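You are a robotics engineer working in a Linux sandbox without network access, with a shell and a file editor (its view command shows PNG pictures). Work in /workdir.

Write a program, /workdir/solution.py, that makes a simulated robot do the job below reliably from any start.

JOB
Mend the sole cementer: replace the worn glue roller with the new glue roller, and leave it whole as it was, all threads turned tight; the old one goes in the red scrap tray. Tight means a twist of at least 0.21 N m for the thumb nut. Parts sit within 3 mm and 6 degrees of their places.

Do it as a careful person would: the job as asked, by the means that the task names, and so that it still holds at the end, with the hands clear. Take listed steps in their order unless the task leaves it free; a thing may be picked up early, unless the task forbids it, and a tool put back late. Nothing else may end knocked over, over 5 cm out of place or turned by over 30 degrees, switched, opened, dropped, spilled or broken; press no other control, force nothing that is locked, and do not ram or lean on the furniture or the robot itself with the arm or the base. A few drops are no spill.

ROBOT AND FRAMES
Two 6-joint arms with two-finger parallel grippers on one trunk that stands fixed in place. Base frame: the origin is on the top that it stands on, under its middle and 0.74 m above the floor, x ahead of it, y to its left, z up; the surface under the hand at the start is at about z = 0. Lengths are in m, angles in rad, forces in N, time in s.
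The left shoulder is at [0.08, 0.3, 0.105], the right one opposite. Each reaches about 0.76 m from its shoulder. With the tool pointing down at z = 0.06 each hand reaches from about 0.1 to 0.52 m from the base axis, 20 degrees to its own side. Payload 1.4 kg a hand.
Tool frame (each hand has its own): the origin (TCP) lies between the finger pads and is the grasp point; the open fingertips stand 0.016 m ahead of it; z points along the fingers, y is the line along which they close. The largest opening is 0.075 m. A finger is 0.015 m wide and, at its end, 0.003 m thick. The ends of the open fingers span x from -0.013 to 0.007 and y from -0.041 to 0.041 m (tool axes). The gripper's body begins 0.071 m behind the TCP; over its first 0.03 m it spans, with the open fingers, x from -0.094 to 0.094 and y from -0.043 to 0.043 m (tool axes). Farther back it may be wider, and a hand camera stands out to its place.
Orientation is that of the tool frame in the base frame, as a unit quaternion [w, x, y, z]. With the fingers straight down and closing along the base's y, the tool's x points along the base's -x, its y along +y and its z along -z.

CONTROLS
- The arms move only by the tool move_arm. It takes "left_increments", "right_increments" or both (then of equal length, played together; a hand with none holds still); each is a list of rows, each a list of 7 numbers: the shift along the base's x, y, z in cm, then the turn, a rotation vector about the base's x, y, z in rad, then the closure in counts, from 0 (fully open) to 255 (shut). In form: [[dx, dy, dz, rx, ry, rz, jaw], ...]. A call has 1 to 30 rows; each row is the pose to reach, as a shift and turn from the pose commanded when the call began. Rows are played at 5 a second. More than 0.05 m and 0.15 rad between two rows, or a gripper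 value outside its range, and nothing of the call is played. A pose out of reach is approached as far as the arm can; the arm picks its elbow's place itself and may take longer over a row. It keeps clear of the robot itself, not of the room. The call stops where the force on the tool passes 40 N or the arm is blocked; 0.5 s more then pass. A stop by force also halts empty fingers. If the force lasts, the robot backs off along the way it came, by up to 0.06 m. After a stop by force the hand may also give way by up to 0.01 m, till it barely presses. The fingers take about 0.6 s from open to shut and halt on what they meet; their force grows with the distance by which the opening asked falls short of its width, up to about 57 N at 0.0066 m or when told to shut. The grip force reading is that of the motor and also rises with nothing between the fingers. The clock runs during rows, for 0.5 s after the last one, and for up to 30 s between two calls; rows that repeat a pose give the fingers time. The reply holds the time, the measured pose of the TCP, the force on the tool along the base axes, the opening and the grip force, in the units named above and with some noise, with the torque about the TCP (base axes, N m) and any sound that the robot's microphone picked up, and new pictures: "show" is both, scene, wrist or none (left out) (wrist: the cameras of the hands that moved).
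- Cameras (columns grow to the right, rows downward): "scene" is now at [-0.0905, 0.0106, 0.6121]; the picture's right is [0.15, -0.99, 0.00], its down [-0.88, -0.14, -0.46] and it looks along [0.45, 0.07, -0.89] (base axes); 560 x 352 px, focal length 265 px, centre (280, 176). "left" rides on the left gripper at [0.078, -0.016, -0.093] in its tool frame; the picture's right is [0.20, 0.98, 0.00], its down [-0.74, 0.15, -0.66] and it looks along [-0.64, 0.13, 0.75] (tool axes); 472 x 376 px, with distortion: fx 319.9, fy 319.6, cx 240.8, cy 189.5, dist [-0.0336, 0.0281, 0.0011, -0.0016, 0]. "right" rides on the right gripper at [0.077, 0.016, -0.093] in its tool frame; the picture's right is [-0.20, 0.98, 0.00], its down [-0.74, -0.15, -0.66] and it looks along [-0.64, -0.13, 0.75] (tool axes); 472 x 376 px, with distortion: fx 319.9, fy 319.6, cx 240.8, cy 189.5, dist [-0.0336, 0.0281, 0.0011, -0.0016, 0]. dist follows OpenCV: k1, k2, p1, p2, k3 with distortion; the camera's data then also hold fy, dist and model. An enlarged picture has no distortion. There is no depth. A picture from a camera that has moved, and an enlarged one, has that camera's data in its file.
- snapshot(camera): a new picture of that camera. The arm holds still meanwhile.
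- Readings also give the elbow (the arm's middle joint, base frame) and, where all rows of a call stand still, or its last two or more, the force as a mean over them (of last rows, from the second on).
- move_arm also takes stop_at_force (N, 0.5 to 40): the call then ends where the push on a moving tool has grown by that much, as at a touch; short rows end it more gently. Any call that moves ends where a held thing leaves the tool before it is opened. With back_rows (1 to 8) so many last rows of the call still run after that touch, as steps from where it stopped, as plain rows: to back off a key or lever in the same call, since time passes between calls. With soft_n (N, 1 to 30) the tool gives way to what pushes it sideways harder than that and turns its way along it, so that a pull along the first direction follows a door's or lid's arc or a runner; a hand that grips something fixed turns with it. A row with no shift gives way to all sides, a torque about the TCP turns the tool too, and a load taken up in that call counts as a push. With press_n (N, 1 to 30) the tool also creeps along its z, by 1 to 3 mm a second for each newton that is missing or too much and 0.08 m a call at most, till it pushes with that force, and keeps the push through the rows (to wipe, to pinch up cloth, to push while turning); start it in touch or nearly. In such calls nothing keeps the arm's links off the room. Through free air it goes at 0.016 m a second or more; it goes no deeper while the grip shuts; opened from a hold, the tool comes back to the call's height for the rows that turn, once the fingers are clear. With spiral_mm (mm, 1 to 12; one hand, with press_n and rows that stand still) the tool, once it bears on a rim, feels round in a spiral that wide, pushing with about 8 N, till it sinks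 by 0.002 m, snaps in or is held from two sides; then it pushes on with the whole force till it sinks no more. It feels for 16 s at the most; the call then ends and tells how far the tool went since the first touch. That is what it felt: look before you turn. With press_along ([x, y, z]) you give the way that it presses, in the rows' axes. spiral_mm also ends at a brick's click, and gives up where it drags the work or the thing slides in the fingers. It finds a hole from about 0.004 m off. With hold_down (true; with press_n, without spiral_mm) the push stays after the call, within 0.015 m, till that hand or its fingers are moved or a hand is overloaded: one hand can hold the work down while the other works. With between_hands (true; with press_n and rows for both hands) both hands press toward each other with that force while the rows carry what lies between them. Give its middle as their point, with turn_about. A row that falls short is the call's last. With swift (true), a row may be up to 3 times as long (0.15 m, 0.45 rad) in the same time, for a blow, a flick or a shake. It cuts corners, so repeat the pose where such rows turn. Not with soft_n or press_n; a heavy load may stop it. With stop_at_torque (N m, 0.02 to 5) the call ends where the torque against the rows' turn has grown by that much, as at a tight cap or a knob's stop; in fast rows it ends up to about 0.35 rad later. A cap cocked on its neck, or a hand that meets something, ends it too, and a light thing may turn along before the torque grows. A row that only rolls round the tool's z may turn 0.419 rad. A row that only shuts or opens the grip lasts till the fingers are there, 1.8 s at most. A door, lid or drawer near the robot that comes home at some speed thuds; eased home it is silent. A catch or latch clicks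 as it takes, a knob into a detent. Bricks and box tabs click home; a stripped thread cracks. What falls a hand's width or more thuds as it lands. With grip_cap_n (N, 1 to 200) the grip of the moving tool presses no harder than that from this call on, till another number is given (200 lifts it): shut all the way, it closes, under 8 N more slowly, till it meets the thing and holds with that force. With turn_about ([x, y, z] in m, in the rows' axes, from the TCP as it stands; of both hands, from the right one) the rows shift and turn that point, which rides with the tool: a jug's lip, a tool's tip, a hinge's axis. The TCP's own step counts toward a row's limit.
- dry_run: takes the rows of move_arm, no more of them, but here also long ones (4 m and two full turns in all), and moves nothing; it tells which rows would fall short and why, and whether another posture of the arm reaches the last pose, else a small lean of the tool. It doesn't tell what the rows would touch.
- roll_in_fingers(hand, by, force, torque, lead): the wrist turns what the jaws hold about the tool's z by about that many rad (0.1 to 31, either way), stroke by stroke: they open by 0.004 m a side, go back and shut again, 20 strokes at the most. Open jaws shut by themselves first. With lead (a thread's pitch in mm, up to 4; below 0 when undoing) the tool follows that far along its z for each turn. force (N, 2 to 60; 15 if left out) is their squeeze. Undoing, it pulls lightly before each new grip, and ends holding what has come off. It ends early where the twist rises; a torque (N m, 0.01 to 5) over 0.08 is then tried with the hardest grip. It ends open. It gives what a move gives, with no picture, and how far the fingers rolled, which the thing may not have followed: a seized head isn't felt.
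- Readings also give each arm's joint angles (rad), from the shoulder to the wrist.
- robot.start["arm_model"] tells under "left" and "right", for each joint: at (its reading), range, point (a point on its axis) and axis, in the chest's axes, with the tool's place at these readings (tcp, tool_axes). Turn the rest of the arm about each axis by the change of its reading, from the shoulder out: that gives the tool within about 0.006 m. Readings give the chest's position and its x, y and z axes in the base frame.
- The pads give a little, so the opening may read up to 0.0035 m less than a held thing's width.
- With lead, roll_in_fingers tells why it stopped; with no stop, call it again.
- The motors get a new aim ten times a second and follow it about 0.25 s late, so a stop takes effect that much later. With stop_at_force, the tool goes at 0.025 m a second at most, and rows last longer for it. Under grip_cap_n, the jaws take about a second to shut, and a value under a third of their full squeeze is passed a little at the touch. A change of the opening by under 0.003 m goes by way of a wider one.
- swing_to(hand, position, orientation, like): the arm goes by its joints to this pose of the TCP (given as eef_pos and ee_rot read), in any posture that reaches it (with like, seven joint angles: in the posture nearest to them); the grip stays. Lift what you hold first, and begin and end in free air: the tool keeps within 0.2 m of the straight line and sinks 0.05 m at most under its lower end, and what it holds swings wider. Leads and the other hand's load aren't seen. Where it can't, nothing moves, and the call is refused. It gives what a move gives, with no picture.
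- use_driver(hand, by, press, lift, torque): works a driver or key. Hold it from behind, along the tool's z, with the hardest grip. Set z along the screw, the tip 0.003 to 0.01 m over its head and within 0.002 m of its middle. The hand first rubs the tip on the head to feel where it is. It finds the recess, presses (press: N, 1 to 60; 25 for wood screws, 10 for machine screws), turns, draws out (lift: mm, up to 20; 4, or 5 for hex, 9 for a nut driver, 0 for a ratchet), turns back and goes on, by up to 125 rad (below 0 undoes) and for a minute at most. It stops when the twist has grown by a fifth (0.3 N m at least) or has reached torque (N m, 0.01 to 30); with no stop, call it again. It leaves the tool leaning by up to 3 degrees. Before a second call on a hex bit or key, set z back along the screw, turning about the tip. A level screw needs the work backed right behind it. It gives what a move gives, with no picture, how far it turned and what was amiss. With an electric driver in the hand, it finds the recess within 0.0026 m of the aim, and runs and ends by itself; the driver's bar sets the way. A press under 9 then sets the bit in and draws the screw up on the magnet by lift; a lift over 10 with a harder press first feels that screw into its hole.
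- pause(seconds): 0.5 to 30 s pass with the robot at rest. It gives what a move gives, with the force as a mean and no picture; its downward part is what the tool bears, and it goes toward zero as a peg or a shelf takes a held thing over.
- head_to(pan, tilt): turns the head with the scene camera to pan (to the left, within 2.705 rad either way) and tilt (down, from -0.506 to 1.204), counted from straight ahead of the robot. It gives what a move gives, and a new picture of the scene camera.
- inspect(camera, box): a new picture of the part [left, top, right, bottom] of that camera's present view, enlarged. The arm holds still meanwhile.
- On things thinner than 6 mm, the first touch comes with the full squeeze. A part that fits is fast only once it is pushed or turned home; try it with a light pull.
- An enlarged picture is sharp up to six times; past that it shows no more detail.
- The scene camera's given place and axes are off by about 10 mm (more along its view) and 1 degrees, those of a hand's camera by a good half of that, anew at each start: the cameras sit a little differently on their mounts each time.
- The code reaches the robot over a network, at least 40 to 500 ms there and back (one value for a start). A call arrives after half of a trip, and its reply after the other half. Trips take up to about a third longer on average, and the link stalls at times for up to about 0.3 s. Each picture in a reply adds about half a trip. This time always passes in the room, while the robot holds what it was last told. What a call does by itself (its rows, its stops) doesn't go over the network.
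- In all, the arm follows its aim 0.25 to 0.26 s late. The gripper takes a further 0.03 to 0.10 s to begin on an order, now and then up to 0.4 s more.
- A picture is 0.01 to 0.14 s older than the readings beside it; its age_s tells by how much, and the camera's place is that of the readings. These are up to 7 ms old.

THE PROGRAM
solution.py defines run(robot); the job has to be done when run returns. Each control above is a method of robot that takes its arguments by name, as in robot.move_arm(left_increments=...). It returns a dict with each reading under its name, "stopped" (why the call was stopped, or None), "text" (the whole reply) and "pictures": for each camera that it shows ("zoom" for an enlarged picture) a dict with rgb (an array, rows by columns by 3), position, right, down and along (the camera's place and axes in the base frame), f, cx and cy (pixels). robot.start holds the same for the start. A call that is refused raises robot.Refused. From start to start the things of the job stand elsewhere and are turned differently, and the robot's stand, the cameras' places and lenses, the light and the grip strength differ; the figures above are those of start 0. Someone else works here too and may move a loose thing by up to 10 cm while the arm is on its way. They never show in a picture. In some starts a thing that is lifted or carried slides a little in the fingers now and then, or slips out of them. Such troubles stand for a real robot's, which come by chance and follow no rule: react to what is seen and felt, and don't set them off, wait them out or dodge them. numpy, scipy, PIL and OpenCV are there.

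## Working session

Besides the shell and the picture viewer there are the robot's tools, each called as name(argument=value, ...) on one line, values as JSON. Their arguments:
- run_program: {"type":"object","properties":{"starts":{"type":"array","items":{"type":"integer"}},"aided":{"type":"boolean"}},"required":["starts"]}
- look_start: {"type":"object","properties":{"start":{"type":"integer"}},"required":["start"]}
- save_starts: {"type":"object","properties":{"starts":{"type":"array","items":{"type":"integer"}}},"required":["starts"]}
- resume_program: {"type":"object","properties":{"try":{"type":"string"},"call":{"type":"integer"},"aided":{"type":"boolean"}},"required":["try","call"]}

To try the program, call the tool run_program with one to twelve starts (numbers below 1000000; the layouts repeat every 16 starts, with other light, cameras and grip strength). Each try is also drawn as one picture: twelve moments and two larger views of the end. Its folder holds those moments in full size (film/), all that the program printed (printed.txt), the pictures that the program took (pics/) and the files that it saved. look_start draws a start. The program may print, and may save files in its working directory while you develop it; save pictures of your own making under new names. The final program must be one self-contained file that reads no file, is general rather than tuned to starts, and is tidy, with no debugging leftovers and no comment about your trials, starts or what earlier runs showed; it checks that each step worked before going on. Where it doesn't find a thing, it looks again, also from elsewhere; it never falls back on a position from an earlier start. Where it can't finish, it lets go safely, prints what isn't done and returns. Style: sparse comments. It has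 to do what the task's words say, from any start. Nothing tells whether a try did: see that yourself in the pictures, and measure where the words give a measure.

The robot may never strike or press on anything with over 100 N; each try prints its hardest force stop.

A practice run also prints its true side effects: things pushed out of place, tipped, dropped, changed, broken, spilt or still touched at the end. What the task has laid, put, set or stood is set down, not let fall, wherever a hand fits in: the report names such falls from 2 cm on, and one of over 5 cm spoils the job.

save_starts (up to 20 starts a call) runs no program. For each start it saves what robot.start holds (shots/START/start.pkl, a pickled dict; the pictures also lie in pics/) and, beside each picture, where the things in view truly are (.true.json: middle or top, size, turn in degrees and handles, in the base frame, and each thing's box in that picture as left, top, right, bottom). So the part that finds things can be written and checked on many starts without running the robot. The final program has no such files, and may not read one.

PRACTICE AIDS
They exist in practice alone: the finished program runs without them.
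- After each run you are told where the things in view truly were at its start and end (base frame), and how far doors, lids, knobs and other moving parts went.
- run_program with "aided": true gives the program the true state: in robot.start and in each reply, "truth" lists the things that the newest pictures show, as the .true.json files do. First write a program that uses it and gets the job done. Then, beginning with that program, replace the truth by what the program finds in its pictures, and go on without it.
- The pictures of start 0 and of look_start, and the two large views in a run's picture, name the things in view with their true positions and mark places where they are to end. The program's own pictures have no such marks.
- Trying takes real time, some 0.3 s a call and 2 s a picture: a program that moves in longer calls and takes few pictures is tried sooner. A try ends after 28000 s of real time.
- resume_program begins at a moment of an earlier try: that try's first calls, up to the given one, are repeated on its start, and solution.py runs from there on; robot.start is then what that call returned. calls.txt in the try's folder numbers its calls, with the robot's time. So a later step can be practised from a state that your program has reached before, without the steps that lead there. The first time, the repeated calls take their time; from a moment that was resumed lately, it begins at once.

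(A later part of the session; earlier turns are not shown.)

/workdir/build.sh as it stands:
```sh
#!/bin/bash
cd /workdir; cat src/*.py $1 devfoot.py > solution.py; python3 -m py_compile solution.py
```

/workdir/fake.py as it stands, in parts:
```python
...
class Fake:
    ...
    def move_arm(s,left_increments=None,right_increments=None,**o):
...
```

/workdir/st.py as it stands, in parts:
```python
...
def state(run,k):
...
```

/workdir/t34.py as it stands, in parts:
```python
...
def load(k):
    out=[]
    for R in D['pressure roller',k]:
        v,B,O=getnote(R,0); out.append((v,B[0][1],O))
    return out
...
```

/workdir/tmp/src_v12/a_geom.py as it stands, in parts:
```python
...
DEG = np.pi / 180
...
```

```bash
cd /workdir && for s in 259 258 262; do echo "=== $s"; sed -n '/----- scrap/,$p' runs/030_start$s/log.txt | grep -E -e "-----|TROUBLE|DROP|check (scrap|worn)|plan|room|seized|down " | cut -c1-150 | head -44; done
```

```text
=== 259
[461] ----- scrap worn glue roller
[468] seized worn glue roller 0.0435 58.8
[475]    check worn glue roller at [176.3  71.6 136.3] rot [-0.5 -0.3 -0.2] err [0.3 0.6 0.3] true yaw/tilt -90.0 1
[478] DROP 6 worn glue roller from [274.3 192.3 110.8] width 0.0
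[478] TROUBLE the worn glue roller slipped out of the fingers
[484]    check worn glue roller at [273.2 296.6  26. ] rot [-0.1  0.1 93.4] err [-1.8 -1.4  4. ] true yaw/tilt 3.0 102
[485]    check scrap tray at [287.  376.8  17.5] rot [0.  0.  0.2] err [  7.  -57.2  -0.5] true yaw/tilt -87.0 0
[516] ----- park worn glue roller
[516] TROUBLE the worn glue roller lies where no hand can take it
[517]    check scrap tray at [281.8 440.7  17.5] rot [0.2 0.4 1.5] err [ 1.8  6.7 -0.5] true yaw/tilt -87.0 0
[523]    check worn glue roller at [274.6 297.3  22. ] rot [ 0.  -0.  93.1] err [-0.4 -0.7  0. ] true yaw/tilt 3.0 102
[541] ----- park worn glue roller
[541] TROUBLE the worn glue roller lies where no hand can take it
[542]    check scrap tray at [281.8 440.6  17.5] rot [0.  0.  1.1] err [ 1.8  6.6 -0.5] true yaw/tilt -87.0 0
[549]    check worn glue roller at [263.7 289.7  39.6] rot [ 2.4  2.4 94.1] err [-11.3  -8.3  17.6] true yaw/tilt 3.0 102
[568] ----- scrap worn glue roller
[570]    check worn glue roller at [259.3 296.4  35.1] rot [ 1.4  1.3 93.8] err [-15.7  -1.6  13.1] true yaw/tilt 3.0 102
[572]    check worn glue roller at [259.6 298.3  30.8] rot [ 0.3  0.1 93.3] err [-15.4   0.3   8.8] true yaw/tilt 3.0 102
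[574]    check worn glue roller at [273.8 300.9  21.7] rot [ 0.5  0.4 93.3] err [-1.2  2.9 -0.3] true yaw/tilt 3.0 102
[577] seized worn glue roller 0.0461 59.3
[580]    check worn glue roller at [273.1 299.2  46.9] rot [-0.1  0.5 93. ] err [-0.9  3.2 -0.1] true yaw/tilt 3.0 102
[582]    check scrap tray at [281.8 440.6  17.5] rot [0.  0.  1.1] err [124.8 -18.4 -51.5] true yaw/tilt -2.0 1
[582] TROUBLE the scrap tray is not where it was
[583]    check worn glue roller at [286.5 445.7  74.7] rot [ -1.3  -3.  177.9] err [-1.5  4.7 -0.3] true yaw/tilt 88.0 100
[585] room True 0.0 41.075232580281586 30.45202934471429 0
[588]    check worn glue roller at [381.9 240.2  32.6] rot [1.3 2.  1.9] err [-0.1  0.2 -0.4] true yaw/tilt -88.0 97
[591] down 0.003 [-0.1  0.4 -0.5  0.4  0.1 -0.1] [0.2 1.1 0.6]
[592] down 0.006 [-0.2  0.7 -0.7  0.4  0.2  0. ] [1.  0.3 4.1]
[596]    check worn glue roller at [387.9 235.5  21. ] rot [0.4 0.2 0.2] err [-0.1  0.5 -1. ] true yaw/tilt -90.0 98
[639]    check worn glue roller at [386.7 233.3  22. ] rot [-0.   0.2 -0.3] err [-1.3 -1.7 -0. ] true yaw/tilt -90.0 98
[658] TROUBLE the scrap tray is nowhere to be seen
[699]    check worn glue roller at [386.6 232.9  22. ] rot [-0.   0.2 -0.3] err [-1.4 -2.1 -0. ] true yaw/tilt -90.0 98
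[718] TROUBLE the scrap tray is nowhere to be seen
[759]    check worn glue roller at [386.8 233.3  22. ] rot [-0.   0.2 -0.3] err [-1.2 -1.7 -0. ] true yaw/tilt -90.0 98
[778] TROUBLE the scrap tray is nowhere to be seen
[819]    check worn glue roller at [386.7 233.   22. ] rot [-0.   0.2 -0.3] err [-1.3 -2.  -0. ] true yaw/tilt -90.0 98
[838] TROUBLE the scrap tray is nowhere to be seen
[879]    check worn glue roller at [386.6 232.8  22. ] rot [-0.   0.2 -0.3] err [-1.4 -2.2 -0. ] true yaw/tilt -90.0 98
[898] TROUBLE the scrap tray is nowhere to be seen
=== 258
[378] ----- scrap worn glue roller
[386] seized worn glue roller 0.0434 55.8
[393]    check worn glue roller at [175.2  74.6 138.8] rot [ 0.2 -0.   0.1] err [ 0.2 -0.4  0.8] true yaw/tilt -90.0 0
[396] DROP 6 worn glue roller from [272.2 203.7 116.8] width 0.0
[396] TROUBLE the worn glue roller slipped out of the fingers
[403]    check worn glue roller at [264.6 291.8  22. ] rot [ -0.1   0.1 100.7] err [-1.4  0.8 -0. ] true yaw/tilt 10.0 179
[404]    check scrap tray at [270.6 416.   18.4] rot [2.4 1.5 9.8] err [  3.6 -13.    0.4] true yaw/tilt -80.0 0
[423] ----- scrap worn glue roller
[425]    check worn glue roller at [264.  294.5  22.4] rot [ -0.    0.1 100. ] err [-2.   3.5  0.4] true yaw/tilt 10.0 179
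[427]    check worn glue roller at [263.  294.3  22.6] rot [ -0.2  -0.  100. ] err [-3.   3.3  0.6] true yaw/tilt 10.0 179
[429]    check worn glue roller at [264.7 293.9  22. ] rot [  0.3   0.5 100.1] err [-1.3  2.9  0. ] true yaw/tilt 10.0 179
[432] seized worn glue roller 0.0462 55.8
[436]    check worn glue roller at [263.6 291.4  63.4] rot [  0.7   1.4 100.3] err [-0.4  3.4  0.4] true yaw/tilt 10.0 179
[438]    check scrap tray at [270.6 416.   18.4] rot [2.4 1.5 9.8] err [133.6  -6.  -60.6] true yaw/tilt 7.0 3
[438] TROUBLE the scrap tray is not where it was
[439]    check worn glue roller at [269.  416.4  78.8] rot [  -3.1    5.  -173.1] err [-2.   3.4  0.8] true yaw/tilt 97.0 176
[441] room True 0.0 0.0 41.075232580281586 0
[444]    check worn glue roller at [341.7 250.   32.7] rot [1.  2.1 2.7] err [-0.3  1.  -0.3] true yaw/tilt -87.0 177
[447] down 0.003 [ 1.   0.5 -0.4  0.4  0.3  0.1] [1.2 1.3 1.9]
[448] down 0.006 [ 1.1  1.2 -0.2  0.3 -0.1  0.3] [ 4.4 -0.4  3.9]
[452]    check worn glue roller at [349.  245.8  22.1] rot [ 0.5 -0.1 -0.4] err [0.  1.8 0.1] true yaw/tilt -90.0 177
[495]    check worn glue roller at [348.  244.1  22. ] rot [-0.  -0.1 -0.4] err [-1.   0.1 -0. ] true yaw/tilt -90.0 177
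[514] TROUBLE the scrap tray is nowhere to be seen
[555]    check worn glue roller at [347.9 243.9  22. ] rot [-0.  -0.1 -0.5] err [-1.1 -0.1  0. ] true yaw/tilt -90.0 177
[574] TROUBLE the scrap tray is nowhere to be seen
[619]    check worn glue roller at [347.7 243.8  22. ] rot [ 0.  -0.1 -0.4] err [-1.3 -0.2  0. ] true yaw/tilt -90.0 177
[637] ----- park worn glue roller
[638] plan left cost -0.70 244 44 75 [   0.1    0.  -100. ]
[640]    check worn glue roller at [349.3 242.7  21.7] rot [ 1.2 -0.1 -0.5] err [ 0.3 -1.3 -0.3] true yaw/tilt -90.0 177
[642]    check worn glue roller at [350.4 242.8  21.9] rot [ 1.4 -0.1 -0.4] err [ 1.4 -1.2 -0.1] true yaw/tilt -90.0 177
[644]    check worn glue roller at [349.5 245.9  22.4] rot [ 0.6 -0.1 -0.2] err [0.5 1.9 0.4] true yaw/tilt -90.0 177
[647] seized worn glue roller 0.0462 55.7
[650]    check worn glue roller at [341.5 248.2  57. ] rot [-0.2  1.4 -0.3] err [0.5 2.2 1. ] true yaw/tilt -90.0 175
[652] room True 0.0 -30.452029344714244 102.65167257081758 0
[654]    check worn glue roller at [310.8 306.2  32.5] rot [-0.1  1.2  0.2] err [0.8 3.2 0.5] true yaw/tilt -90.0 174
[658] down 0.003 [-1.   0.8  0.2  0.1 -0.   0.1] [-0.4 -0.2  0.8]
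[662]    check worn glue roller at [316.8 309.2  22.8] rot [-0.9 -0.   0. ] err [-0.2  4.2  0.8] true yaw/tilt -90.0 172
[665]    check scrap tray at [484.6 215.8  18.4] rot [ 1.2 -0.4 87.4] err [ 35.6 -65.2   0.4] true yaw/tilt -180.0 0
[714]    check worn glue roller at [315.8 304.6  22. ] rot [-0.1 -0.   0.3] err [-1.2 -0.4 -0. ] true yaw/tilt -90.0 172
[733] ----- scrap worn glue roller
[735]    check worn glue roller at [316.5 307.3  22.1] rot [ 0.2 -0.   0.6] err [-0.5  2.3  0.1] true yaw/tilt -90.0 172
[737]    check worn glue roller at [316.4 308.6  22.3] rot [-0.2 -0.   0.6] err [-0.6  3.6  0.3] true yaw/tilt -90.0 172
[739]    check worn glue roller at [315.6 306.4  22.1] rot [ 0.4 -0.   0.5] err [-1.4  1.4  0.1] true yaw/tilt -90.0 172
[744] seized worn glue roller 0.0462 56.0
=== 262
[676] ----- scrap worn glue roller
[682] seized worn glue roller 0.0437 58.5
[689]    check worn glue roller at [175.2  72.3 138.7] rot [-0.4 -0.1  0. ] err [0.2 0.3 0.7] true yaw/tilt -90.0 1
[692] DROP 6 worn glue roller from [269.6 192.6 112.4] width 0.0
[692] TROUBLE the worn glue roller slipped out of the fingers
[718]    check worn glue roller at [273.  244.5  22. ] rot [-0.1  0.1 88.6]
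[720]    check scrap tray at [280.6 355.1  17.5] rot [0.  0.  1.7] err [ -0.4 -26.9  -0.5] true yaw/tilt -87.0 0
[741] ----- park worn glue roller
[742] plan left cost 0.50 140 44 54 [  -0.    -0.1 -100. ]
[744]    check worn glue roller at [272.6 246.2  23.1] rot [-0.5 -0.4 88.8] err [-0.4  2.2  1.1] true yaw/tilt -1.0 70
[746]    check worn glue roller at [272.1 244.6  23.9] rot [-0.8 -0.6 89.1] err [-0.9  0.6  1.9] true yaw/tilt -1.0 70
[748]    check worn glue roller at [271.5 245.   23.3] rot [ 0.1  0.2 89. ] err [-1.5  1.   1.3] true yaw/tilt -1.0 70
[753] seized worn glue roller 0.0 43.7
[753] TROUBLE the fingers miss the worn glue roller
[763]    check worn glue roller at [268.5 239.6  22. ] rot [-0.1  0.1 91.1] err [-4.5  3.6 -0. ] true yaw/tilt 2.0 53
[764]    check scrap tray at [278.6 388.6  17.5] rot [0.5 0.9 1.6] err [-4.4  4.6 -0.5] true yaw/tilt -88.0 0
[781] ----- park worn glue roller
[781] TROUBLE the worn glue roller lies where no hand can take it
[782]    check scrap tray at [283.9 387.7  17.5] rot [-0.   0.1  0.3] err [ 0.9  3.7 -0.5] true yaw/tilt -88.0 0
[793]    check worn glue roller at [253.3 244.2  22. ] rot [-0.1  0.1 91. ] err [-19.7   8.2  -0. ] true yaw/tilt 2.0 53
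[810] ----- park worn glue roller
[810] TROUBLE the worn glue roller lies where no hand can take it
[811]    check scrap tray at [284.  387.6  17.5] rot [0.  0.1 0.1] err [ 1.   3.6 -0.5] true yaw/tilt -88.0 0
[830]    check worn glue roller at [252.7 243.9  22. ] rot [-0.1  0.1 91.2] err [-20.3   7.9  -0. ] true yaw/tilt 2.0 53
[847] ----- park worn glue roller
[847] TROUBLE the worn glue roller lies where no hand can take it
[848]    check scrap tray at [284.5 387.4  17.5] rot [0.  0.1 0.2] err [ 1.5  3.4 -0.5] true yaw/tilt -88.0 0
[869]    check worn glue roller at [270.  234.7  22. ] rot [-0.1  0.1 92. ] err [-3.  -1.3 -0. ] true yaw/tilt 2.0 53
[882] ----- park worn glue roller
[882] TROUBLE the worn glue roller lies where no hand can take it
[884]    check scrap tray at [262.7 393.6  17.3] rot [0.3 0.2 0.8] err [-20.3   9.6  -0.7] true yaw/tilt -88.0 0
[908]    check worn glue roller at [253.9 244.3  22. ] rot [-0.1  0.1 91.1] err [-19.1   8.3  -0. ] true yaw/tilt 2.0 53
[921] ----- park worn glue roller
[922] plan left cost -0.14 68 44 54 [  7.   -0.1 -99.8]
[924]    check worn glue roller at [273.1 237.3  22.8] rot [-0.4 -0.3 92.5] err [0.1 1.3 0.8] true yaw/tilt 2.0 53
[926]    check worn glue roller at [273.4 237.8  22.7] rot [-0.3 -0.1 91.8] err [0.4 1.8 0.7] true yaw/tilt 2.0 53
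[928]    check worn glue roller at [273.8 236.9  20.2] rot [ 0.6  0.8 92.1] err [ 0.8  0.9 -1.8] true yaw/tilt 2.0 53
[933] seized worn glue roller 0.0432 57.7
[935]    check worn glue roller at [280.2 235.9  36.7] rot [-0.6 -0.  91.9] err [ 4.2 -0.1 -0.3] true yaw/tilt 2.0 54
[937] room True 0.0 20.133600254109417 133.56474701241768 0
[939]    check worn glue roller at [371.8 338.9  34.3] rot [-1.7 -1.3  0.2] err [0.8 3.9 2.3] true yaw/tilt -90.0 52
[942] down 0.003 [ 1.4 -1.3  2.2 -0.  -0.6 -0.2] [0.9 0.4 3.2]
[946]    check worn glue roller at [368.2 337.   25. ] rot [ 0.4 -0.6  0. ] err [0.2 4.  3. ] true yaw/tilt -90.0 53
[949]    check scrap tray at [257.2 394.1  17.5] rot [ 0.1 -0.1 -1.5] err [-20.8   9.1  -0.5] true yaw/tilt -90.0 0
```

```bash
cd /workdir; sed -n '/===== round 10 /,/===== round 15 /p' runs/030_start248/log.txt | grep -v -E "watch|check (new|worn|pressure|scrap)|measure (new|worn|pressure|scrap)" | cut -c1-260 | head -120
```

```text
[631] ===== round 10 t=948.6
[631] travel right top 170 end 170
[635] #190 measure gap block n=90 0.78 [-0.   0.  -0.   0.1 -0.   0.1]
[635]    check gap block at [356.7 110.   30. ] rot [ 0.1 -0.  -1. ] err [ 0.7  0.  -0. ] true yaw/tilt 89.0 0
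[637] #192 measure bridge plate n=152 0.70 [ 0. -0.  0. -0.  0.  0.]
[637]    check bridge plate at [275.1  65.4  26. ] rot [-0.   0.   0.1] err [0.1 0.4 0. ] true yaw/tilt -90.0 0
[638] #193 measure thumb nut n=43 0.72 [ 0. -0.  0. -0.  0.  0.]
[638]    check thumb nut at [355.9  20.    7.6] rot [-0.   0.   0.1] err [-0.1 -0.  -0.4] true yaw/tilt -90.0 0
[639] #194 measure thumb nut n=44 0.71 [ 0.  0. -0.  0.  0.  0.]
[639]    check thumb nut at [349.3 -79.7   7.6] rot [ 0.   0.  -0.1] err [ 0.3  0.3 -0.4] true yaw/tilt -23.0 0
[644] ----- fit gap block
[644] travel left top 169 end 107
[646] #195 sight left n=46 w=1.3 sd=2.5 0.75 [ 1.5  0.1  2.1 -0.3 -0.5 -0.5]
[646] #196 measure gap block n=55 0.70 [ 2.2 -1.2 -0.1  0.5 -0.4 -0.1]
[646]    check gap block at [358.9 108.8  29.8] rot [ 0.6 -0.4 -1. ] err [ 2.9 -1.2 -0.2] true yaw/tilt 89.0 0
[646] travel left top 111 end 90
[648] #197 sight left n=31 w=3 sd=2.8 0.70 [ 1.9  0.2 -2.4 -0.6  0.3 -0.5]
[648] #198 measure gap block n=58 0.74 [-0.9 -0.3  0.   0.2  0.1  0.3]
[648]    check gap block at [358.  108.4  29.9] rot [ 0.8 -0.3 -0.8] err [ 2.  -1.6 -0.1] true yaw/tilt 89.0 0
[650] #199 sight left n=54 w=1.3 sd=1.8 0.50 [ 1.4  2.3  1.1  0.1 -0.1  0.4]
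[650] #200 measure gap block n=54 0.65 [ 0.8  0.6 -0.2  0.1  0.3 -0. ]
[650]    check gap block at [358.8 109.   29.7] rot [ 0.9  0.  -0.8] err [ 2.8 -1.  -0.3] true yaw/tilt 89.0 0
[653] seized gap block 0.0026 50.0
[654] lift [-0.6  0.2 -2.7  0.3  0.5  0. ] [ 0.7  0.7 -2.5] 0.0026
[655] #201 sight left n=57 w=1.3 sd=1.4 0.49 [ 0.   0.3  0.8  0.2 -0.1  0.1]
[655] #202 measure gap block n=43 0.74 [ 0.6  0.5  0.5 -0.3 -0.2 -0.7]
[655]    check gap block at [358.7 110.   39.4] rot [ 1.1  0.2 -1.4] err [ 2.7 -0.   1.4] true yaw/tilt 88.0 1
[655] travel left top 192 end 192
[657] #203 sight left n=164 w=1.3 sd=0.9 0.72 [ 1.8 -1.4  1.3 -0.4 -0.6 -0.1]
[658] #204 measure gap block n=112 0.37 [  1.   14.5 -16.4  12.2   0.4  -1.9]
[658] #205 measure gap block n=112 0.37 [  1.   14.5 -16.4  12.2   0.4  -1.9]
[658]    check gap block at [217.2 141.4 193.1] rot [ -3.3 -10.8   0.3] err [-8.8 -9.6 34.1] true yaw/tilt 102.0 34
[658] TROUBLE the gap block is not where it was
[658] ===== round 11 t=981.4
[659] #206 sight left n=171 w=1.3 sd=0.9 0.71 [ 0.1 -0.1 -0.3 -0.1 -0.1 -0.1]
[660] #207 measure gap block n=107 0.61 [  9.2  10.9 -32.4  31.3  -1.9   9.3]
[660] #208 measure gap block n=107 0.61 [  9.2  10.9 -32.4  31.3  -1.9   9.3]
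[660]    check gap block at [226.5 152.3 160.7] rot [ 28.8 -12.8   6.5] err [0.5 1.3 1.7] true yaw/tilt 102.0 34
[661] lift [-1.   1.9 -2.8  0.9  0.3  0.3] [ 4.3  0.7 -2.2] 0.0029
[662] lift [-20.1  10.   -8.6   2.6   5.4  -0.4] [-0.4  0.9 -5.7] 0.0026
[664] room True 0.0 10.016675001984412 0.0 0
[664] travel left top 237 end 73
[665]    >> move_arm None ['left hand out of reach, approached as far as the arm can: row 5 (row 5: joint 4 at its end (1 is at the shoulder); short by 0.006 m and 0.035 rad)']
[666] #209 sight left n=121 w=1.3 sd=1.2 0.69 [-0.9 -0.3 -0.1  0.   0.1 -0.1]
[666] #210 measure gap block n=54 0.63 [-3.6 -0.7  0.1  3.9  2.8 -2.2]
[666]    check gap block at [202.8 138.6 184.5] rot [29.5  0.8 -2.1] err [-0.2  0.6  0.5] true yaw/tilt 87.0 29
[667]    >> move_arm stopped in row 12 (left hand): the force on the tool passed its limit at 40 N (the readings are from after the stop); the commanded pose is now the measured one ['stops so far: 1, the hardest at 40 N', 'stopped in row 12 (left hand): the f
[667] TROUBLE the left arm was stopped: stopped in row 12 (left hand): the force on the tool passed its limit at 40 N (the readings are from after the stop); the commanded pose is now the measured one
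[667] ===== round 12 t=995.7
[668] #211 sight left n=103 w=1.3 sd=1.4 0.57 [ 6.2  1.1 -1.4  0.1 -1.6  0.1]
[669] #212 measure gap block n=129 0.66 [ -3.1  13.6  -4.8  20.2   1.5 -11.8]
[669] #213 measure gap block n=129 0.66 [ -3.1  13.6  -4.8  20.2   1.5 -11.8]
[669]    check gap block at [193.2 122.3 132.4] rot [27.2 28.4 -4.6] err [ 0.2 -0.7  0.4] true yaw/tilt 78.0 39
[670]    >> move_arm None ['left hand out of reach, approached as far as the arm can: row 3 (row 3: joint 4 at its end (1 is at the shoulder); short by 0.004 m and 0.0 rad)', 'stops so far: 1, the hardest at 40 N']
[670] lift [-9.3 -0.1 -6.3  0.7  3.2 -0.2] [-0.8  1.1 -3.7] 0.0026
[671]    >> move_arm None ['left hand out of reach, approached as far as the arm can: row 1 (row 1: joint 4 at its end (1 is at the shoulder); short by 0.024 m and 0.105 rad)', 'stops so far: 1, the hardest at 40 N']
[671] lift [-11.   -1.4 -22.4   0.8   3.9  -0.2] [ 0.1  0.6 -2.7] 0.0026
[672]    >> move_arm None ['left hand out of reach, approached as far as the arm can: row 1 (row 1: joint 4 at its end (1 is at the shoulder); short by 0.023 m and 0.105 rad)', 'stops so far: 1, the hardest at 40 N']
[672] lift [-13.6  -3.  -36.8   0.9   4.8   0.4] [ 1.1  1.  -2. ] 0.0026
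[674] room True 0.0 52.10953054937474 -30.452029344714244 0
[674] TROUBLE a place is out of the left arm's reach
[674] ===== round 13 t=1001.5
[675] #214 sight left n=119 w=1.3 sd=0.9 0.65 [-3.1 -1.5  1.4 -0.3  0.5 -0.1]
[676] #215 measure gap block n=143 0.71 [-0.1  1.   0.2  0.6 -0.5 -0.3]
[676] #216 measure gap block n=143 0.71 [-0.1  1.   0.2  0.6 -0.5 -0.3]
[676]    check gap block at [173.6 119.3 148.7] rot [28.4 33.1 -5.5] err [-0.4  0.3  0.7] true yaw/tilt 76.0 43
[677]    >> move_arm None ['left hand out of reach, approached as far as the arm can: row 1 (row 1: joint 4 at its end (1 is at the shoulder); short by 0.026 m and 0.105 rad)', 'stops so far: 1, the hardest at 40 N']
[677] lift [ -2.9  -2.  -10.   -0.2   0.5   0.1] [ 0.4 -0.4 -1.9] 0.0026
[679] room True 0.0 63.665358214824145 -102.65167257081751 2
[679] TROUBLE a place is out of the left arm's reach
[679] ===== round 14 t=1006.5
[680] #217 sight left n=130 w=1.3 sd=0.8 0.69 [-0.2 -0.1 -0.  -0.1 -0.1  0.1]
[681] #218 measure gap block n=145 0.72 [ 0.1  0.  -0.2  0.2 -0.1  0. ]
[681] #219 measure gap block n=145 0.72 [ 0.1  0.  -0.2  0.2 -0.1  0. ]
[681]    check gap block at [170.4 117.1 151.8] rot [28.3 33.6 -5.4] err [-0.6  0.1  0.8] true yaw/tilt 76.0 44
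[682]    >> move_arm None ['left hand out of reach, approached as far as the arm can: row 1 (row 1: joint 4 at its end (1 is at the shoulder); short by 0.024 m and 0.122 rad)', 'stops so far: 1, the hardest at 40 N']
[682] lift [ -2.4  -1.7 -10.1   0.    0.7   0. ] [ 2.2  1.4 -2.2] 0.0026
[684] room True 0.0 63.665358214824145 -102.65167257081751 1
[684] travel left top 196 end 81
[685]    >> move_arm None ['left hand out of reach, approached as far as the arm can: row 1 (row 1: joint 4 at its end (1 is at the shoulder); short by 0.017 m and 0.087 rad)', 'stops so far: 1, the hardest at 40 N']
[686] #220 sight left n=138 w=1.3 sd=0.8 0.69 [-0.1 -0.  -0.3 -0.   0.1  0.1]
[686] #221 measure gap block n=58 0.65 [ 0.1  0.3 -0.2  0.   1.   1.1]
[686]    check gap block at [162.4 110.8 161.2] rot [26.  36.2 -4.8] err [ 0.4 -0.2  0.2] true yaw/tilt 77.0 44
[687]    >> move_arm None ['stops so far: 1, the hardest at 40 N']
[688]    >> move_arm None ['stops so far: 1, the hardest at 40 N']
[689]    >> move_arm None ['stops so far: 1, the hardest at 40 N']
[690]    >> move_arm None ['stops so far: 1, the hardest at 40 N']
[690] down 0.003 [-6.9 -2.2 -1.2 -1.3  2.3 -0.7] [ 1.8 -1.1 -0.3]
[691]    >> move_arm None ['stops so far: 1, the hardest at 40 N']
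[691] down 0.006 [-7.4 -1.9 -1.6 -1.3  2.4 -0.9] [-3.4 -0.1  0.5]
[692]    >> move_arm None ['stops so far: 1, the hardest at 40 N']
[693]    >> move_arm None ['stops so far: 1, the hardest at 40 N']
[693] travel left top 104 end 104
[694]    >> move_arm None ['stops so far: 1, the hardest at 40 N']
[695] #222 sight left n=0 w=3 sd=11.1 0.12 [-0. -0. -0.  0.  0.  0.]
[695] #223 measure gap block n=42 0.67 [ -3.4   6.3 -13.5  -7.4 -16.6 -10.7]
[695]    check gap block at [394.2  11.2  28.6] rot [  5.2   1.8 -11.7] err [ 1.2 -0.8 -1.4] true yaw/tilt 76.0 0
[695] travel left top 170 end 170
[696]    >> move_arm None ['stops so far: 1, the hardest at 40 N']
[699] #226 measure gap block n=88 0.70 [-1.3  0.5 -0.   0.1 -0.1 -1.8]
[699]    check gap block at [392.9  11.7  30. ] rot [  0.1  -0.1 -13.5] err [-0.1 -0.3 -0. ] true yaw/tilt 76.0 0
[701] #228 measure bridge plate n=109 0.79 [-22.4  -4.8  -0.1  -0.    0.1   4.1]
[701]    check bridge plate at [252.7  60.6  25.9] rot [-0.   0.1  4.1] err [-0.3 -0.4 -0.1] true yaw/tilt -86.0 0
[702] #229 measure thumb nut n=43 0.69 [ 0. -0.  0. -0.  0. -0.]
[702]    check thumb nut at [355.9  20.    7.6] rot [-0.   0.   0.1] err [-0.1 -0.  -0.4] true yaw/tilt -90.0 0
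[703] #230 measure thumb nut n=44 0.71 [-0. -0.  0.  0.  0.  0.]
[703]    check thumb nut at [349.3 -79.7   7.6] rot [ 0.   0.  -0.1] err [ 0.3  0.3 -0.4] true yaw/tilt -23.0 0
[706] ----- park bridge plate
[707] plan right cost -0.39 12 14 32 [ -2.3  27.4 -96.1]
[707] travel right top 170 end 93
[708]    >> move_arm None ['stops so far: 1, the hardest at 40 N']
[709] #231 sight right n=158 w=1.3 sd=0.5 0.77 [ 0.3  0.  -0.1  0.   0.   0.1]
[709] #232 measure bridge plate n=82 0.91 [ 0.1  0.6 -0.3 -0.2 -0.   0.1]
[709]    check bridge plate at [252.8  61.3  25.6] rot [-0.2  0.1  4.2] err [-0.2  0.3 -0.4] true yaw/tilt -86.0 0
[709] travel right top 95 end 75
[710]    >> move_arm None ['stops so far: 1, the hardest at 40 N']
[711] #233 sight right n=133 w=1.3 sd=0.5 0.81 [-0.1  0.3  0.1 -0.1 -0.1 -0. ]
[711] #234 measure bridge plate n=78 0.91 [-0.1  0.2  0.1 -0.1 -0.1 -0.2]
[711]    check bridge plate at [252.7  61.5  25.6] rot [-0.3  0.1  4. ] err [-0.3  0.5 -0.4] true yaw/tilt -86.0 0
[712]    >> move_arm None ['stops so far: 1, the hardest at 40 N']
```

```bash
cd /workdir && sed -n '/===== round 1 /,/===== round 3 /p' runs/030_start262/log.txt | grep -v -E "watch|check (new|worn|pressure|scrap)|measure (new|worn|pressure|scrap)" | cut -c1-300 | head -50; ls runs/030_start248 | head; cat crop.py st.py resume.py
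```

```text
[113] ===== round 1 t=241.6
[114] travel right top 170 end 170
[118] #23 find thumb nut odd=1.5 0.29 [  91.3 -189.7   16.   -87.2   -2.8    2.8]
[119] #24 find thumb nut odd=1.8 0.66 [  51.  -146.5    8.8  179.3   -0.     0.4]
[119]    check thumb nut at [  34.  -165.6    7.6] rot [-180.    -1.1   -0. ] err [-0.   0.4 -0.4] true yaw/tilt -8.0 180
[124] ----- park thumb nut
[125]    >> dry_run None ["right hand would fall short: row 22, 23 (row 22: the arm would meet the robot's body; short by 0.02 m and 0.0 rad; no clear posture reaches the last pose from here; it does with the tool turned by [-0.349, -0.279, 0.262] rad about the base axes)"]
[126]    >> dry_run None ["right hand would fall short: row 22, 23 (row 22: the arm would meet the robot's body; short by 0.023 m and 0.0 rad; no clear posture reaches the last pose from here)"]
[127]    >> dry_run None ["right hand would fall short: row 22, 23 (row 22: the arm would meet the robot's body; short by 0.024 m and 0.0 rad; no clear posture reaches the last pose from here)"]
[128]    >> dry_run None ["right hand would fall short: row 22, 23 (row 22: the arm would meet the robot's body; short by 0.024 m and 0.0 rad; no clear posture reaches the last pose from here)"]
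[129]    >> dry_run None ["right hand would fall short: row 22, 23 (row 22: the arm would meet the robot's body; short by 0.02 m and 0.0 rad; no clear posture reaches the last pose from here; it does with the tool turned by [-0.349, -0.279, 0.262] rad about the base axes)"]
[130]    >> dry_run None ["right hand would fall short: row 22, 23 (row 22: the arm would meet the robot's body; short by 0.023 m and 0.0 rad; no clear posture reaches the last pose from here)"]
[131]    >> dry_run None ["right hand would fall short: row 22, 23 (row 22: the arm would meet the robot's body; short by 0.024 m and 0.0 rad; no clear posture reaches the last pose from here)"]
[132]    >> dry_run None ["right hand would fall short: row 22, 23 (row 22: the arm would meet the robot's body; short by 0.024 m and 0.0 rad; no clear posture reaches the last pose from here)"]
[133]    >> dry_run None ["left hand would fall short: row 25, 26, 27, 28, 29, 30 (row 25: the arm would meet the robot's body; short by 0.027 m and 0.087 rad; no clear posture reaches the last pose from here)"]
[134]    >> dry_run None ["left hand would fall short: row 29, 30 (row 29: the arm would meet the robot's body; short by 0.046 m and 0.0 rad; no clear posture reaches the last pose from here)"]
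[135]    >> dry_run None ["left hand would fall short: row 25, 26, 27, 28, 29, 30 (row 25: the arm would meet the robot's body; short by 0.01 m and 0.035 rad; no clear posture reaches the last pose from here)"]
[136]    >> dry_run None ["left hand would fall short: row 29, 30 (row 29: the arm would meet the robot's body; short by 0.046 m and 0.0 rad; no clear posture reaches the last pose from here)"]
[137]    >> dry_run None ["left hand would fall short: row 29, 30 (row 29: the arm would meet the robot's body; short by 0.04 m and 0.0 rad; another posture of the arm reaches the last pose)"]
[138]    >> dry_run None ["left hand would fall short: row 26, 27, 28, 29, 30 (row 26: the arm would meet the robot's body; short by 0.007 m and 0.017 rad; no clear posture reaches the last pose from here; it does with the tool turned by [-0.105, 0.192, -0.14] rad about the base axes)"]
[139]    >> dry_run None ["left hand would fall short: row 25, 26, 29, 30 (row 25: the arm would meet the robot's body; short by 0.008 m and 0.017 rad; no clear posture reaches the last pose from here)"]
[140]    >> dry_run None ["left hand would fall short: row 29, 30 (row 29: the arm would meet the robot's body; short by 0.046 m and 0.0 rad; no clear posture reaches the last pose from here)"]
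[141]    >> dry_run None ["left hand would fall short: row 25, 26, 27, 28, 29, 30 (row 25: the arm would meet the robot's body; short by 0.005 m and 0.017 rad; no clear posture reaches the last pose from here)"]
[142]    >> dry_run None ["left hand would fall short: row 29, 30 (row 29: the arm would meet the robot's body; short by 0.045 m and 0.0 rad; no clear posture reaches the last pose from here; it does with the tool turned by [0.105, -0.419, 0.279] rad about the base axes)"]
[143]    >> dry_run None ["left hand would fall short: row 29, 30 (row 29: the arm would meet the robot's body; short by 0.04 m and 0.0 rad; another posture of the arm reaches the last pose)"]
[144]    >> dry_run None ["left hand would fall short: row 26, 27, 28, 29, 30 (row 26: the arm would meet the robot's body; short by 0.016 m and 0.035 rad; no clear posture reaches the last pose from here; it does with the tool turned by [0.052, 0.262, -0.035] rad about the base axes)"]
[145]    >> dry_run None ["left hand would fall short: row 25, 26, 27, 28, 29, 30 (row 25: the arm would meet the robot's body; short by 0.027 m and 0.087 rad; no clear posture reaches the last pose from here)"]
[146]    >> dry_run None ["left hand would fall short: row 29, 30 (row 29: the arm would meet the robot's body; short by 0.046 m and 0.0 rad; no clear posture reaches the last pose from here)"]
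[147]    >> dry_run None ["left hand would fall short: row 25, 26, 27, 28, 29, 30 (row 25: the arm would meet the robot's body; short by 0.01 m and 0.035 rad; no clear posture reaches the last pose from here)"]
[148]    >> dry_run None ["left hand would fall short: row 29, 30 (row 29: the arm would meet the robot's body; short by 0.046 m and 0.0 rad; no clear posture reaches the last pose from here)"]
[149]    >> dry_run None ["left hand would fall short: row 29, 30 (row 29: the arm would meet the robot's body; short by 0.04 m and 0.0 rad; another posture of the arm reaches the last pose)"]
[150]    >> dry_run None ["left hand would fall short: row 26, 27, 28, 29, 30 (row 26: the arm would meet the robot's body; short by 0.007 m and 0.017 rad; no clear posture reaches the last pose from here; it does with the tool turned by [-0.105, 0.192, -0.14] rad about the base axes)"]
[151]    >> dry_run None ["left hand would fall short: row 25, 26, 29, 30 (row 25: the arm would meet the robot's body; short by 0.008 m and 0.017 rad; no clear posture reaches the last pose from here)"]
[152]    >> dry_run None ["left hand would fall short: row 29, 30 (row 29: the arm would meet the robot's body; short by 0.046 m and 0.0 rad; no clear posture reaches the last pose from here)"]
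[153]    >> dry_run None ["left hand would fall short: row 25, 26, 27, 28, 29, 30 (row 25: the arm would meet the robot's body; short by 0.005 m and 0.017 rad; no clear posture reaches the last pose from here)"]
[154]    >> dry_run None ["left hand would fall short: row 29, 30 (row 29: the arm would meet the robot's body; short by 0.045 m and 0.0 rad; no clear posture reaches the last pose from here; it does with the tool turned by [0.105, -0.419, 0.279] rad about the base axes)"]
[155]    >> dry_run None ["left hand would fall short: row 29, 30 (row 29: the arm would meet the robot's body; short by 0.04 m and 0.0 rad; another posture of the arm reaches the last pose)"]
[156]    >> dry_run None ["left hand would fall short: row 26, 27, 28, 29, 30 (row 26: the arm would meet the robot's body; short by 0.016 m and 0.035 rad; no clear posture reaches the last pose from here; it does with the tool turned by [0.052, 0.262, -0.035] rad about the base axes)"]
[157]    >> dry_run None ["right hand would fall short: row 22, 23 (row 22: the arm would meet the robot's body; short by 0.012 m and 0.0 rad; no clear posture reaches the last pose from here; it does with the tool turned by [-0.297, -0.367, 0.244] rad about the base axes)"]
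[158]    >> dry_run None ["right hand would fall short: row 22, 23 (row 22: the arm would meet the robot's body; short by 0.018 m and 0.0 rad; no clear posture reaches the last pose from here; it does with the tool turned by [-0.367, -0.279, 0.244] rad about the base axes)"]
[159]    >> dry_run None ["right hand would fall short: row 22, 23 (row 22: the arm would meet the robot's body; short by 0.02 m and 0.0 rad; no clear posture reaches the last pose from here)"]
[160]    >> dry_run None ["right hand would fall short: row 27, 28 (row 27: the arm would meet the robot's body; short by 0.003 m and 0.0 rad; no clear posture reaches the last pose from here; it does with the tool turned by [-0.157, -0.14, -0.157] rad about the base axes)"]
[161] plan right cost 5.25 3560 29.5 47.5 [ 55.7  32.1 -76.6]
[161] travel right top 172 end 62
[162]    >> move_arm stopped in row 22 (right hand): the arm was blocked (arm near the robot's body); the commanded pose is now the measured one ['stops so far: 1', "stopped in row 22 (right hand): the arm was blocked (arm near the robot's body); the commanded pose is now the measured one"]
[162] TROUBLE the right arm was stopped: stopped in row 22 (right hand): the arm was blocked (arm near the robot's body); the commanded pose is now the measured one
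[162] ===== round 2 t=284.4
[162] travel right top 170 end 170
[163]    >> move_arm None ['stops so far: 1']
[164]    >> head_to None ['stops so far: 1']
calls.txt
film
film.png
log.pkl
log.txt
pics
printed.txt
solution.py
# crop.py ncols size  RUN:note:x0,y0,w[:o] ...
from dev import *
nc=int(sys.argv[1]); S=int(sys.argv[2]); ims=[]; RR={}
for a in sys.argv[3:]:
    f=a.split(':'); R=RR.setdefault(f[0],None) or loadrun(f[0]); RR[f[0]]=R; x,y,w=map(int,f[2].split(',')); sc=S/w
    if len(f)>3: im=draw(*getnote(R,int(f[1])),sc=sc)
    else:
        if f[1][0]=='c': p=list(R['log'][int(f[1][1:])-1][2]['pictures'].values())[0]
        else: n=R['notes'][int(f[1])]; p=R['log'][n['call']][2]['pictures'][n['cam']]
        im=cv2.resize((255*(cv2.imdecode(p['rgb'],1)/255)**.7).astype(np.uint8),None,fx=sc,fy=sc,interpolation=cv2.INTER_CUBIC)
    ims.append(im[int(y*sc):int(y*sc)+S,int(x*sc):int(x*sc)+S])
mont(ims,nc)
from dev import *
import dev
for n in ('say','note','check'): dev.__dict__.setdefault(n,lambda *a,**k:None)
def state(run,k):
    R=pickle.load(open(f'runs/{run}/log.pkl','rb')); s=R['states'][k]
    class Rb: start=R['start']
    b=Mechanic(Rb); b.link.readings.update(s['readings'])
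    for a,d in zip(b.arms,s['arms']): a.__dict__.update(d); a.load=b.parts[d['load']] if d['load'] is not None else None
    for p,d in zip(b.parts,s['parts']): p.__dict__.update(d); p.gripped=d['gripped'] and Grip(*d['gripped'])
    b.__dict__.update(s['bench']); Arm.clears_body=lambda s,p:True
    return b
# resume.py RUNGLOB step [last] [first] -> writes res.py (give it to build.sh), prints the call number
import sys,glob,pickle,base64,zlib
d=glob.glob('runs/'+sys.argv[1])[-1]; R=pickle.load(open(d+'/log.pkl','rb')); s=R['states'][int(sys.argv[2])]
n=len(open(d+'/calls.txt').read().strip().split('\n')); last=int(open(d+'/calls.txt').read().strip().split('\n')[-1].split()[0])
D=dict(state=s)
if len(sys.argv)>4: D['first']=int(sys.argv[4])
open('res.py','w').write(f"\nimport pickle,base64,zlib\nRESUME=pickle.loads(zlib.decompress(base64.b64decode({base64.b64encode(zlib.compress(pickle.dumps(D)))!r})))\nLAST={sys.argv[3] if len(sys.argv)>3 else 99}\n")
print(d,'call',s['call']+last-len(R['log']))
```

```bash
cd /workdir && for d in runs/023_* runs/029_* runs/030_*; do n=$(grep -c "move_arm.*out of reach" $d/log.txt); [ $n -gt 0 ] && echo $d $n; done; grep -h -B2 "move_arm.*out of reach" runs/023_*/log.txt runs/029_*/log.txt runs/030_start2[56]*/log.txt | cut -c1-230 | head -40
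cat > t52.py <<'EOF'
from st import *
R=pickle.load(open('runs/030_start248/log.pkl','rb'))
b=state('030_start248',11); a=b.arms[0]; print(a.limits.T, a.bias/DEG)
for i in (653,654,655,660,661,664,666,669,670):
    n,k,r=R['log'][i][:3]
    print(i+1,n,len(k.get('left_increments',[])),r.get('left_joint angles'),r.get('left_eef_pos'),r.get('left_contact_force'),[l for l in r['text'].split('\n') if not l.startswith(('left_','right_','chest','head','time'))])
EOF
python3 t52.py; grep -n "DROP" runs/030_start248/log.txt
```

```text
runs/023_start238 6
runs/029_start245 1
runs/029_start248 3
runs/029_start251 1
runs/030_start245 4
runs/030_start248 7
runs/030_start264 1
[567] #197 measure new glue roller n=70 0.76 [-1.1 -1.3  0.3  0.7 -0.4  0.2]
[567]    check new glue roller at [ 189.1 -332.4   23.2] rot [ -0.3   0.1 -29.9] err [-1.9 -2.4  1.2] true yaw/tilt -120.0 67
[568]    >> move_arm None ["right hand out of reach, approached as far as the arm can: row 2 (row 2: the arm would meet the robot's body; short by 0.009 m and 0.0 rad)"]
--
[569] #199 measure new glue roller n=90 0.73 [ 0.4  0.4  0.1 -0.4  0.2 -0.1]
[569]    check new glue roller at [ 189.6 -332.    23.2] rot [ -0.8   0.2 -30.1] err [-1.4 -2.   1.2] true yaw/tilt -120.0 67
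[570]    >> move_arm None ["right hand out of reach, approached as far as the arm can: row 1 (row 1: the arm would meet the robot's body; short by 0.033 m and 0.0 rad)"]
[571]    >> move_arm None ["right hand out of reach, approached as far as the arm can: row 1 (row 1: the arm would meet the robot's body; short by 0.033 m and 0.0 rad)"]
[572]    >> move_arm None ["right hand out of reach, approached as far as the arm can: row 1 (row 1: the arm would meet the robot's body; short by 0.033 m and 0.0 rad)"]
[573]    >> move_arm None ["right hand out of reach, approached as far as the arm can: row 1 (row 1: the arm would meet the robot's body; short by 0.033 m and 0.0 rad)"]
[574]    >> move_arm None ["right hand out of reach, approached as far as the arm can: row 1 (row 1: the arm would meet the robot's body; short by 0.003 m and 0.0 rad)"]
--
[288] seized bridge plate 0.0136 51.4
[289] lift [ 0.1 -0.4 -0.8  0.  -0.1  0. ] [-2.6 -4.3 -5.2] 0.0136
[290]    >> move_arm None ['right hand out of reach, approached as far as the arm can: row 1 (row 1: joint 4 at its end (1 is at the shoulder); short by 0.006 m and 0.0 rad)']
--
[508] seized bridge plate 0.0138 49.8
[509] lift [-0.  -0.3 -9.8 -0.2  0.2  0.1] [-4.  -6.9 -6.4] 0.0138
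[510]    >> move_arm None ['right hand out of reach, approached as far as the arm can: row 2 (row 2: joint 4 at its end (1 is at the shoulder); short by 0.008 m and 0.0 rad)']
[510] lift [  0.   -0.5 -28.6  -0.1   0.1  -0.1] [-1.7 -3.6 -4.8] 0.0138
[511]    >> move_arm None ['right hand out of reach, approached as far as the arm can: row 1 (row 1: joint 4 at its end (1 is at the shoulder); short by 0.007 m and 0.0 rad)']
[511] lift [ -0.   -0.7 -47.1  -0.2   0.1   0.1] [-0.2 -2.6 -4.4] 0.0138
[512]    >> move_arm None ['right hand out of reach, approached as far as the arm can: row 1 (row 1: joint 4 at its end (1 is at the shoulder); short by 0.006 m and 0.017 rad)']
--
[563] lift [  0.    0.3 -11.2   0.2   0.3  -0.2] [ 0.4 -0.3 -3.7] 0.0227
[564] lift [  0.9   0.3 -10.    0.3   0.3  -0.1] [ 0.  -0.4 -4.1] 0.0227
[565]    >> move_arm None ['left hand out of reach, approached as far as the arm can: row 3 (row 3: joint 4 at its end (1 is at the shoulder); short by 0.009 m and 0.0 rad)']
--
[592] room True 0.0 10.016675001984412 0.0 0
[592] travel left top 227 end 68
[593]    >> move_arm None ['left hand out of reach, approached as far as the arm can: row 1 (row 1: joint 4 at its end (1 is at the shoulder); short by 0.006 m and 0.0 rad)']
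[[-2.58 -1.54  0.03 -1.54  0.03 -2.06]
 [ 3.02  2.06  3.05  1.54  3.11  2.06]] [ 0.9  -0.36  0.47  4.75 -2.22  1.59]
654 move_arm 2 [0.475, 0.248, 0.0, 1.826, 0.935, 1.262, -1.108] [0.3576, 0.1322, 0.051] [0.7, 0.7, -2.5] ["left joints allow a turn about the tool's z of: [0.873, -3.316]"]
655 snapshot 0 None None None ['taken']
656 move_arm 16 [0.714, -0.463, 0.0, 1.878, 1.326, 1.374, -0.85] [0.2133, 0.167, 0.2026] [7.8, 0.2, 1.9] ["left joints allow a turn about the tool's z of: [1.222, -2.443]"]
661 move_arm 2 [0.723, -0.445, 0.0, 1.833, 1.365, 1.389, -0.843] [0.2128, 0.1685, 0.211] [4.3, 0.7, -2.2] ["left joints allow a turn about the tool's z of: [1.222, -2.967]"]
662 move_arm 2 [0.717, -0.424, 0.0, 1.777, 1.484, 1.349, -0.845] [0.1947, 0.1765, 0.2164] [-0.4, 0.9, -5.7] ["left joints allow a turn about the tool's z of: [1.222, -2.443]"]
665 move_arm 17 [0.609, -0.302, 0.0, 1.658, 1.538, 1.161, -0.946] [0.2068, 0.1569, 0.2285] [-1.6, -0.6, -3.8] ['left hand out of reach, approached as far as the arm can: row 5 (row 5: joint 4 at its end (1 is at the shoulder); short by 0.006 m and 0.035 rad)', "left joints allow a turn about the tool's z of: [0.873, -0.873]"]
667 move_arm 15 [0.241, -0.185, 0.0, 2.016, 1.443, 0.579, -1.107] [0.2048, 0.143, 0.1663] [-0.6, -0.7, 0.9] ["left joints allow a turn about the tool's z of: [0.873, -3.491]", 'stops so far: 1, the hardest at 40 N', 'stopped in row 12 (left hand): the force on the tool passed its limit at 40 N (the readings are from after the stop); the commanded pose is now the measured one']
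670 move_arm 3 [0.258, -0.18, 0.0, 1.977, 1.515, 0.578, -1.091] [0.1957, 0.1423, 0.177] [-0.8, 1.1, -3.7] ['left hand out of reach, approached as far as the arm can: row 3 (row 3: joint 4 at its end (1 is at the shoulder); short by 0.004 m and 0.0 rad)', "left joints allow a turn about the tool's z of: [0.175, -2.269]", 'stops so far: 1, the hardest at 40 N']
671 move_arm 4 [0.265, -0.182, 0.0, 1.977, 1.515, 0.574, -1.077] [0.194, 0.1411, 0.1777] [0.1, 0.6, -2.7] ['left hand out of reach, approached as far as the arm can: row 1 (row 1: joint 4 at its end (1 is at the shoulder); short by 0.024 m and 0.105 rad)', "left joints allow a turn about the tool's z of: [0.175, -2.269]", 'stops so far: 1, the hardest at 40 N']
9:[6] DROPPLAN {0: 0.4086116745545827, 2: 0.10948044549401852}
177:[261] DROP 2 bridge plate from [255.   61.6 162.2] width 0.0
```

```bash
cd /workdir && python3 crop.py 3 420 030_start248:201:50,0,376 030_start248:203:50,0,376 030_start248:205:100,0,352 030_start248:209:50,0,376 030_start248:211:50,0,376 030_start248:213:100,0,352; cat devfoot.py | head -80
```

```text
# ---- dev
import pickle, re, time, traceback, copy
np.set_printoptions(precision=1, suppress=True, linewidth=200)
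LOG = []; NOTES = []; LINES = []; TRUTH = {}
def say(*a):
    LINES.append(f"[{len(LOG)}] " + " ".join(str(x) for x in a))
def mmdeg(s): return np.r_[s[:3] / MM, s[3:] / DEG]
def note(kind, name, match, T=None, view=None, bodies=None, others=()):
    say(f"#{len(NOTES)}" if view is not None and bodies else "", kind, name, "%.2f" % match, mmdeg(gap(T, np.eye(4))) if T is not None else "")
    if view is not None and bodies:
        pack = lambda bs: [([(type(s).__name__, s.__dict__) for s in sh], T) for sh, T in bs]
        NOTES.append(dict(kind=kind, name=name, match=match, call=view.call, cam=view.cam, T=view.T.copy(), hidden=cv2.imencode('.png', view.hidden)[1], bodies=pack(bodies), others=pack(others)))
_vi = View.__init__
def _vinit(self, p):
    _vi(self, p); self.call, self.cam = p.get('call'), p.get('cam')
View.__init__ = _vinit
def truth(name):
    return [(np.round(np.array(t['centre']) * 1e3).astype(int).tolist(), t['yaw'], t['tilt']) for t in TRUTH.get('last', []) if t['name'] == name and 'centre' in t]
STATES = {}
def check(b, part):
    T = pose([.175, .07, 0]) @ inv(b.frame.T) @ part.T; c = apply(T, (part.corners.min(0) + part.corners.max(0)) / 2)
    ts = [t for t in TRUTH.get('last', []) if t['name'] == part.name and 'centre' in t]
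    mine = f"at {c / MM} rot {rotvec(T[:3, :3]) / DEG}"
    if not ts: return say('   check', part.name, mine)
    t = min(ts, key=lambda t: norm(t['centre'] - c))
    say('   check', part.name, mine, 'err', (c - t['centre']) / MM, 'true yaw/tilt', t['yaw'], t['tilt'])
AK = 'q aim bias play travel opening sightings mount states inverse weights load_width'.split()
PK = 'T last held seated slack tight wrench seat tries handled'.split()
def staged(b, rounds):
    first = 0; TRUTH['b'] = b
    if globals().get('RESUME'):
        s = RESUME['state']; first = s['k']
        for a, d in zip(b.arms, s['arms']): a.__dict__.update(d); a.load = b.parts[d['load']] if d['load'] is not None else None
        for p, d in zip(b.parts, s['parts']): p.__dict__.update(d); p.gripped = d['gripped'] and Grip(*d['gripped'])
        b.__dict__.update(s['bench'])
    for k in list(rounds)[first:]:
        STATES[k] = copy.deepcopy(dict(k=k, call=len(LOG), readings={x: y for x, y in b.link.readings.items() if x != 'pictures'},
            bench={x: y for x, y in b.__dict__.items() if isinstance(y, np.ndarray)},
            arms=[{**{x: getattr(a, x) for x in AK if hasattr(a, x)}, 'load': b.parts.index(a.load) if a.load else None} for a in b.arms],
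            parts=[{**{x: getattr(p, x) for x in PK if hasattr(p, x)}, 'gripped': getattr(p, 'gripped', None) and tuple(p.gripped)} for p in b.parts]))
        if k > globals().get('LAST', 99): raise KeyboardInterrupt
        say(f"===== round {k} t={b.link.readings['time']}")
        yield k
if globals().get('RESUME'): Mechanic.locate_things = lambda s: None
class Spy:
    def __init__(s, r):
        s.r = r; s.start = r.start; s.Refused = r.Refused
        if globals().get('RESUME'): s.start = {**RESUME['state']['readings'], **r.start, **s.snapshot(camera='scene')}
    def __getattr__(s, name):
        def f(**k):
            if name == 'move_arm' and globals().get('inject') and not TRUTH.get('busy'):
                TRUTH['busy'] = True; r = inject(s, k); TRUTH['busy'] = False
                if r: return r
            r = getattr(s.r, name)(**k)
            for c, p in r.get('pictures', {}).items(): p['call'], p['cam'] = len(LOG), c
            q = dict(r); q['pictures'] = {c: {**p, 'rgb': cv2.imencode('.jpg', np.ascontiguousarray(p['rgb'][..., ::-1]), [1, 97, cv2.IMWRITE_JPEG_SAMPLING_FACTOR, cv2.IMWRITE_JPEG_SAMPLING_FACTOR_444])[1]} for c, p in r.get('pictures', {}).items()}
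            LOG.append((name, k, q))
            if name not in ('snapshot', 'inspect', 'dry_run'): TRUTH['last'] = []
            if r.get('truth') and r.get('pictures'): TRUTH['last'] = TRUTH.get('last', []) + [t for t in r['truth'] if t not in TRUTH.get('last', [])]
            ex = [l for l in r['text'].split('\n') if not re.match(r'(every row|left_|right_|chest|time|head|left joints allow|right joints allow|taken|[\d.]+ times|.*mean over)', l)]
            if ex or r['stopped']: say('   >>', name, r['stopped'], ex)
            return r
        return f
_run = globals().get('trial') or run
def run(robot):
    t0 = time.time(); c0 = time.process_time()
    spy = Spy(robot)
    try: _run(spy)
    except KeyboardInterrupt: pass
    except Exception: say(traceback.format_exc()); print('CRASH')
    finally:
        say('real %.0f cpu %.0f' % (time.time() - t0, time.process_time() - c0))
        open('log.txt', 'w').write('\n'.join(LINES) + '\n')
        pickle.dump(dict(start={k: v for k, v in spy.start.items()}, log=LOG, notes=NOTES, states=STATES), open('log.pkl', 'wb'))
```

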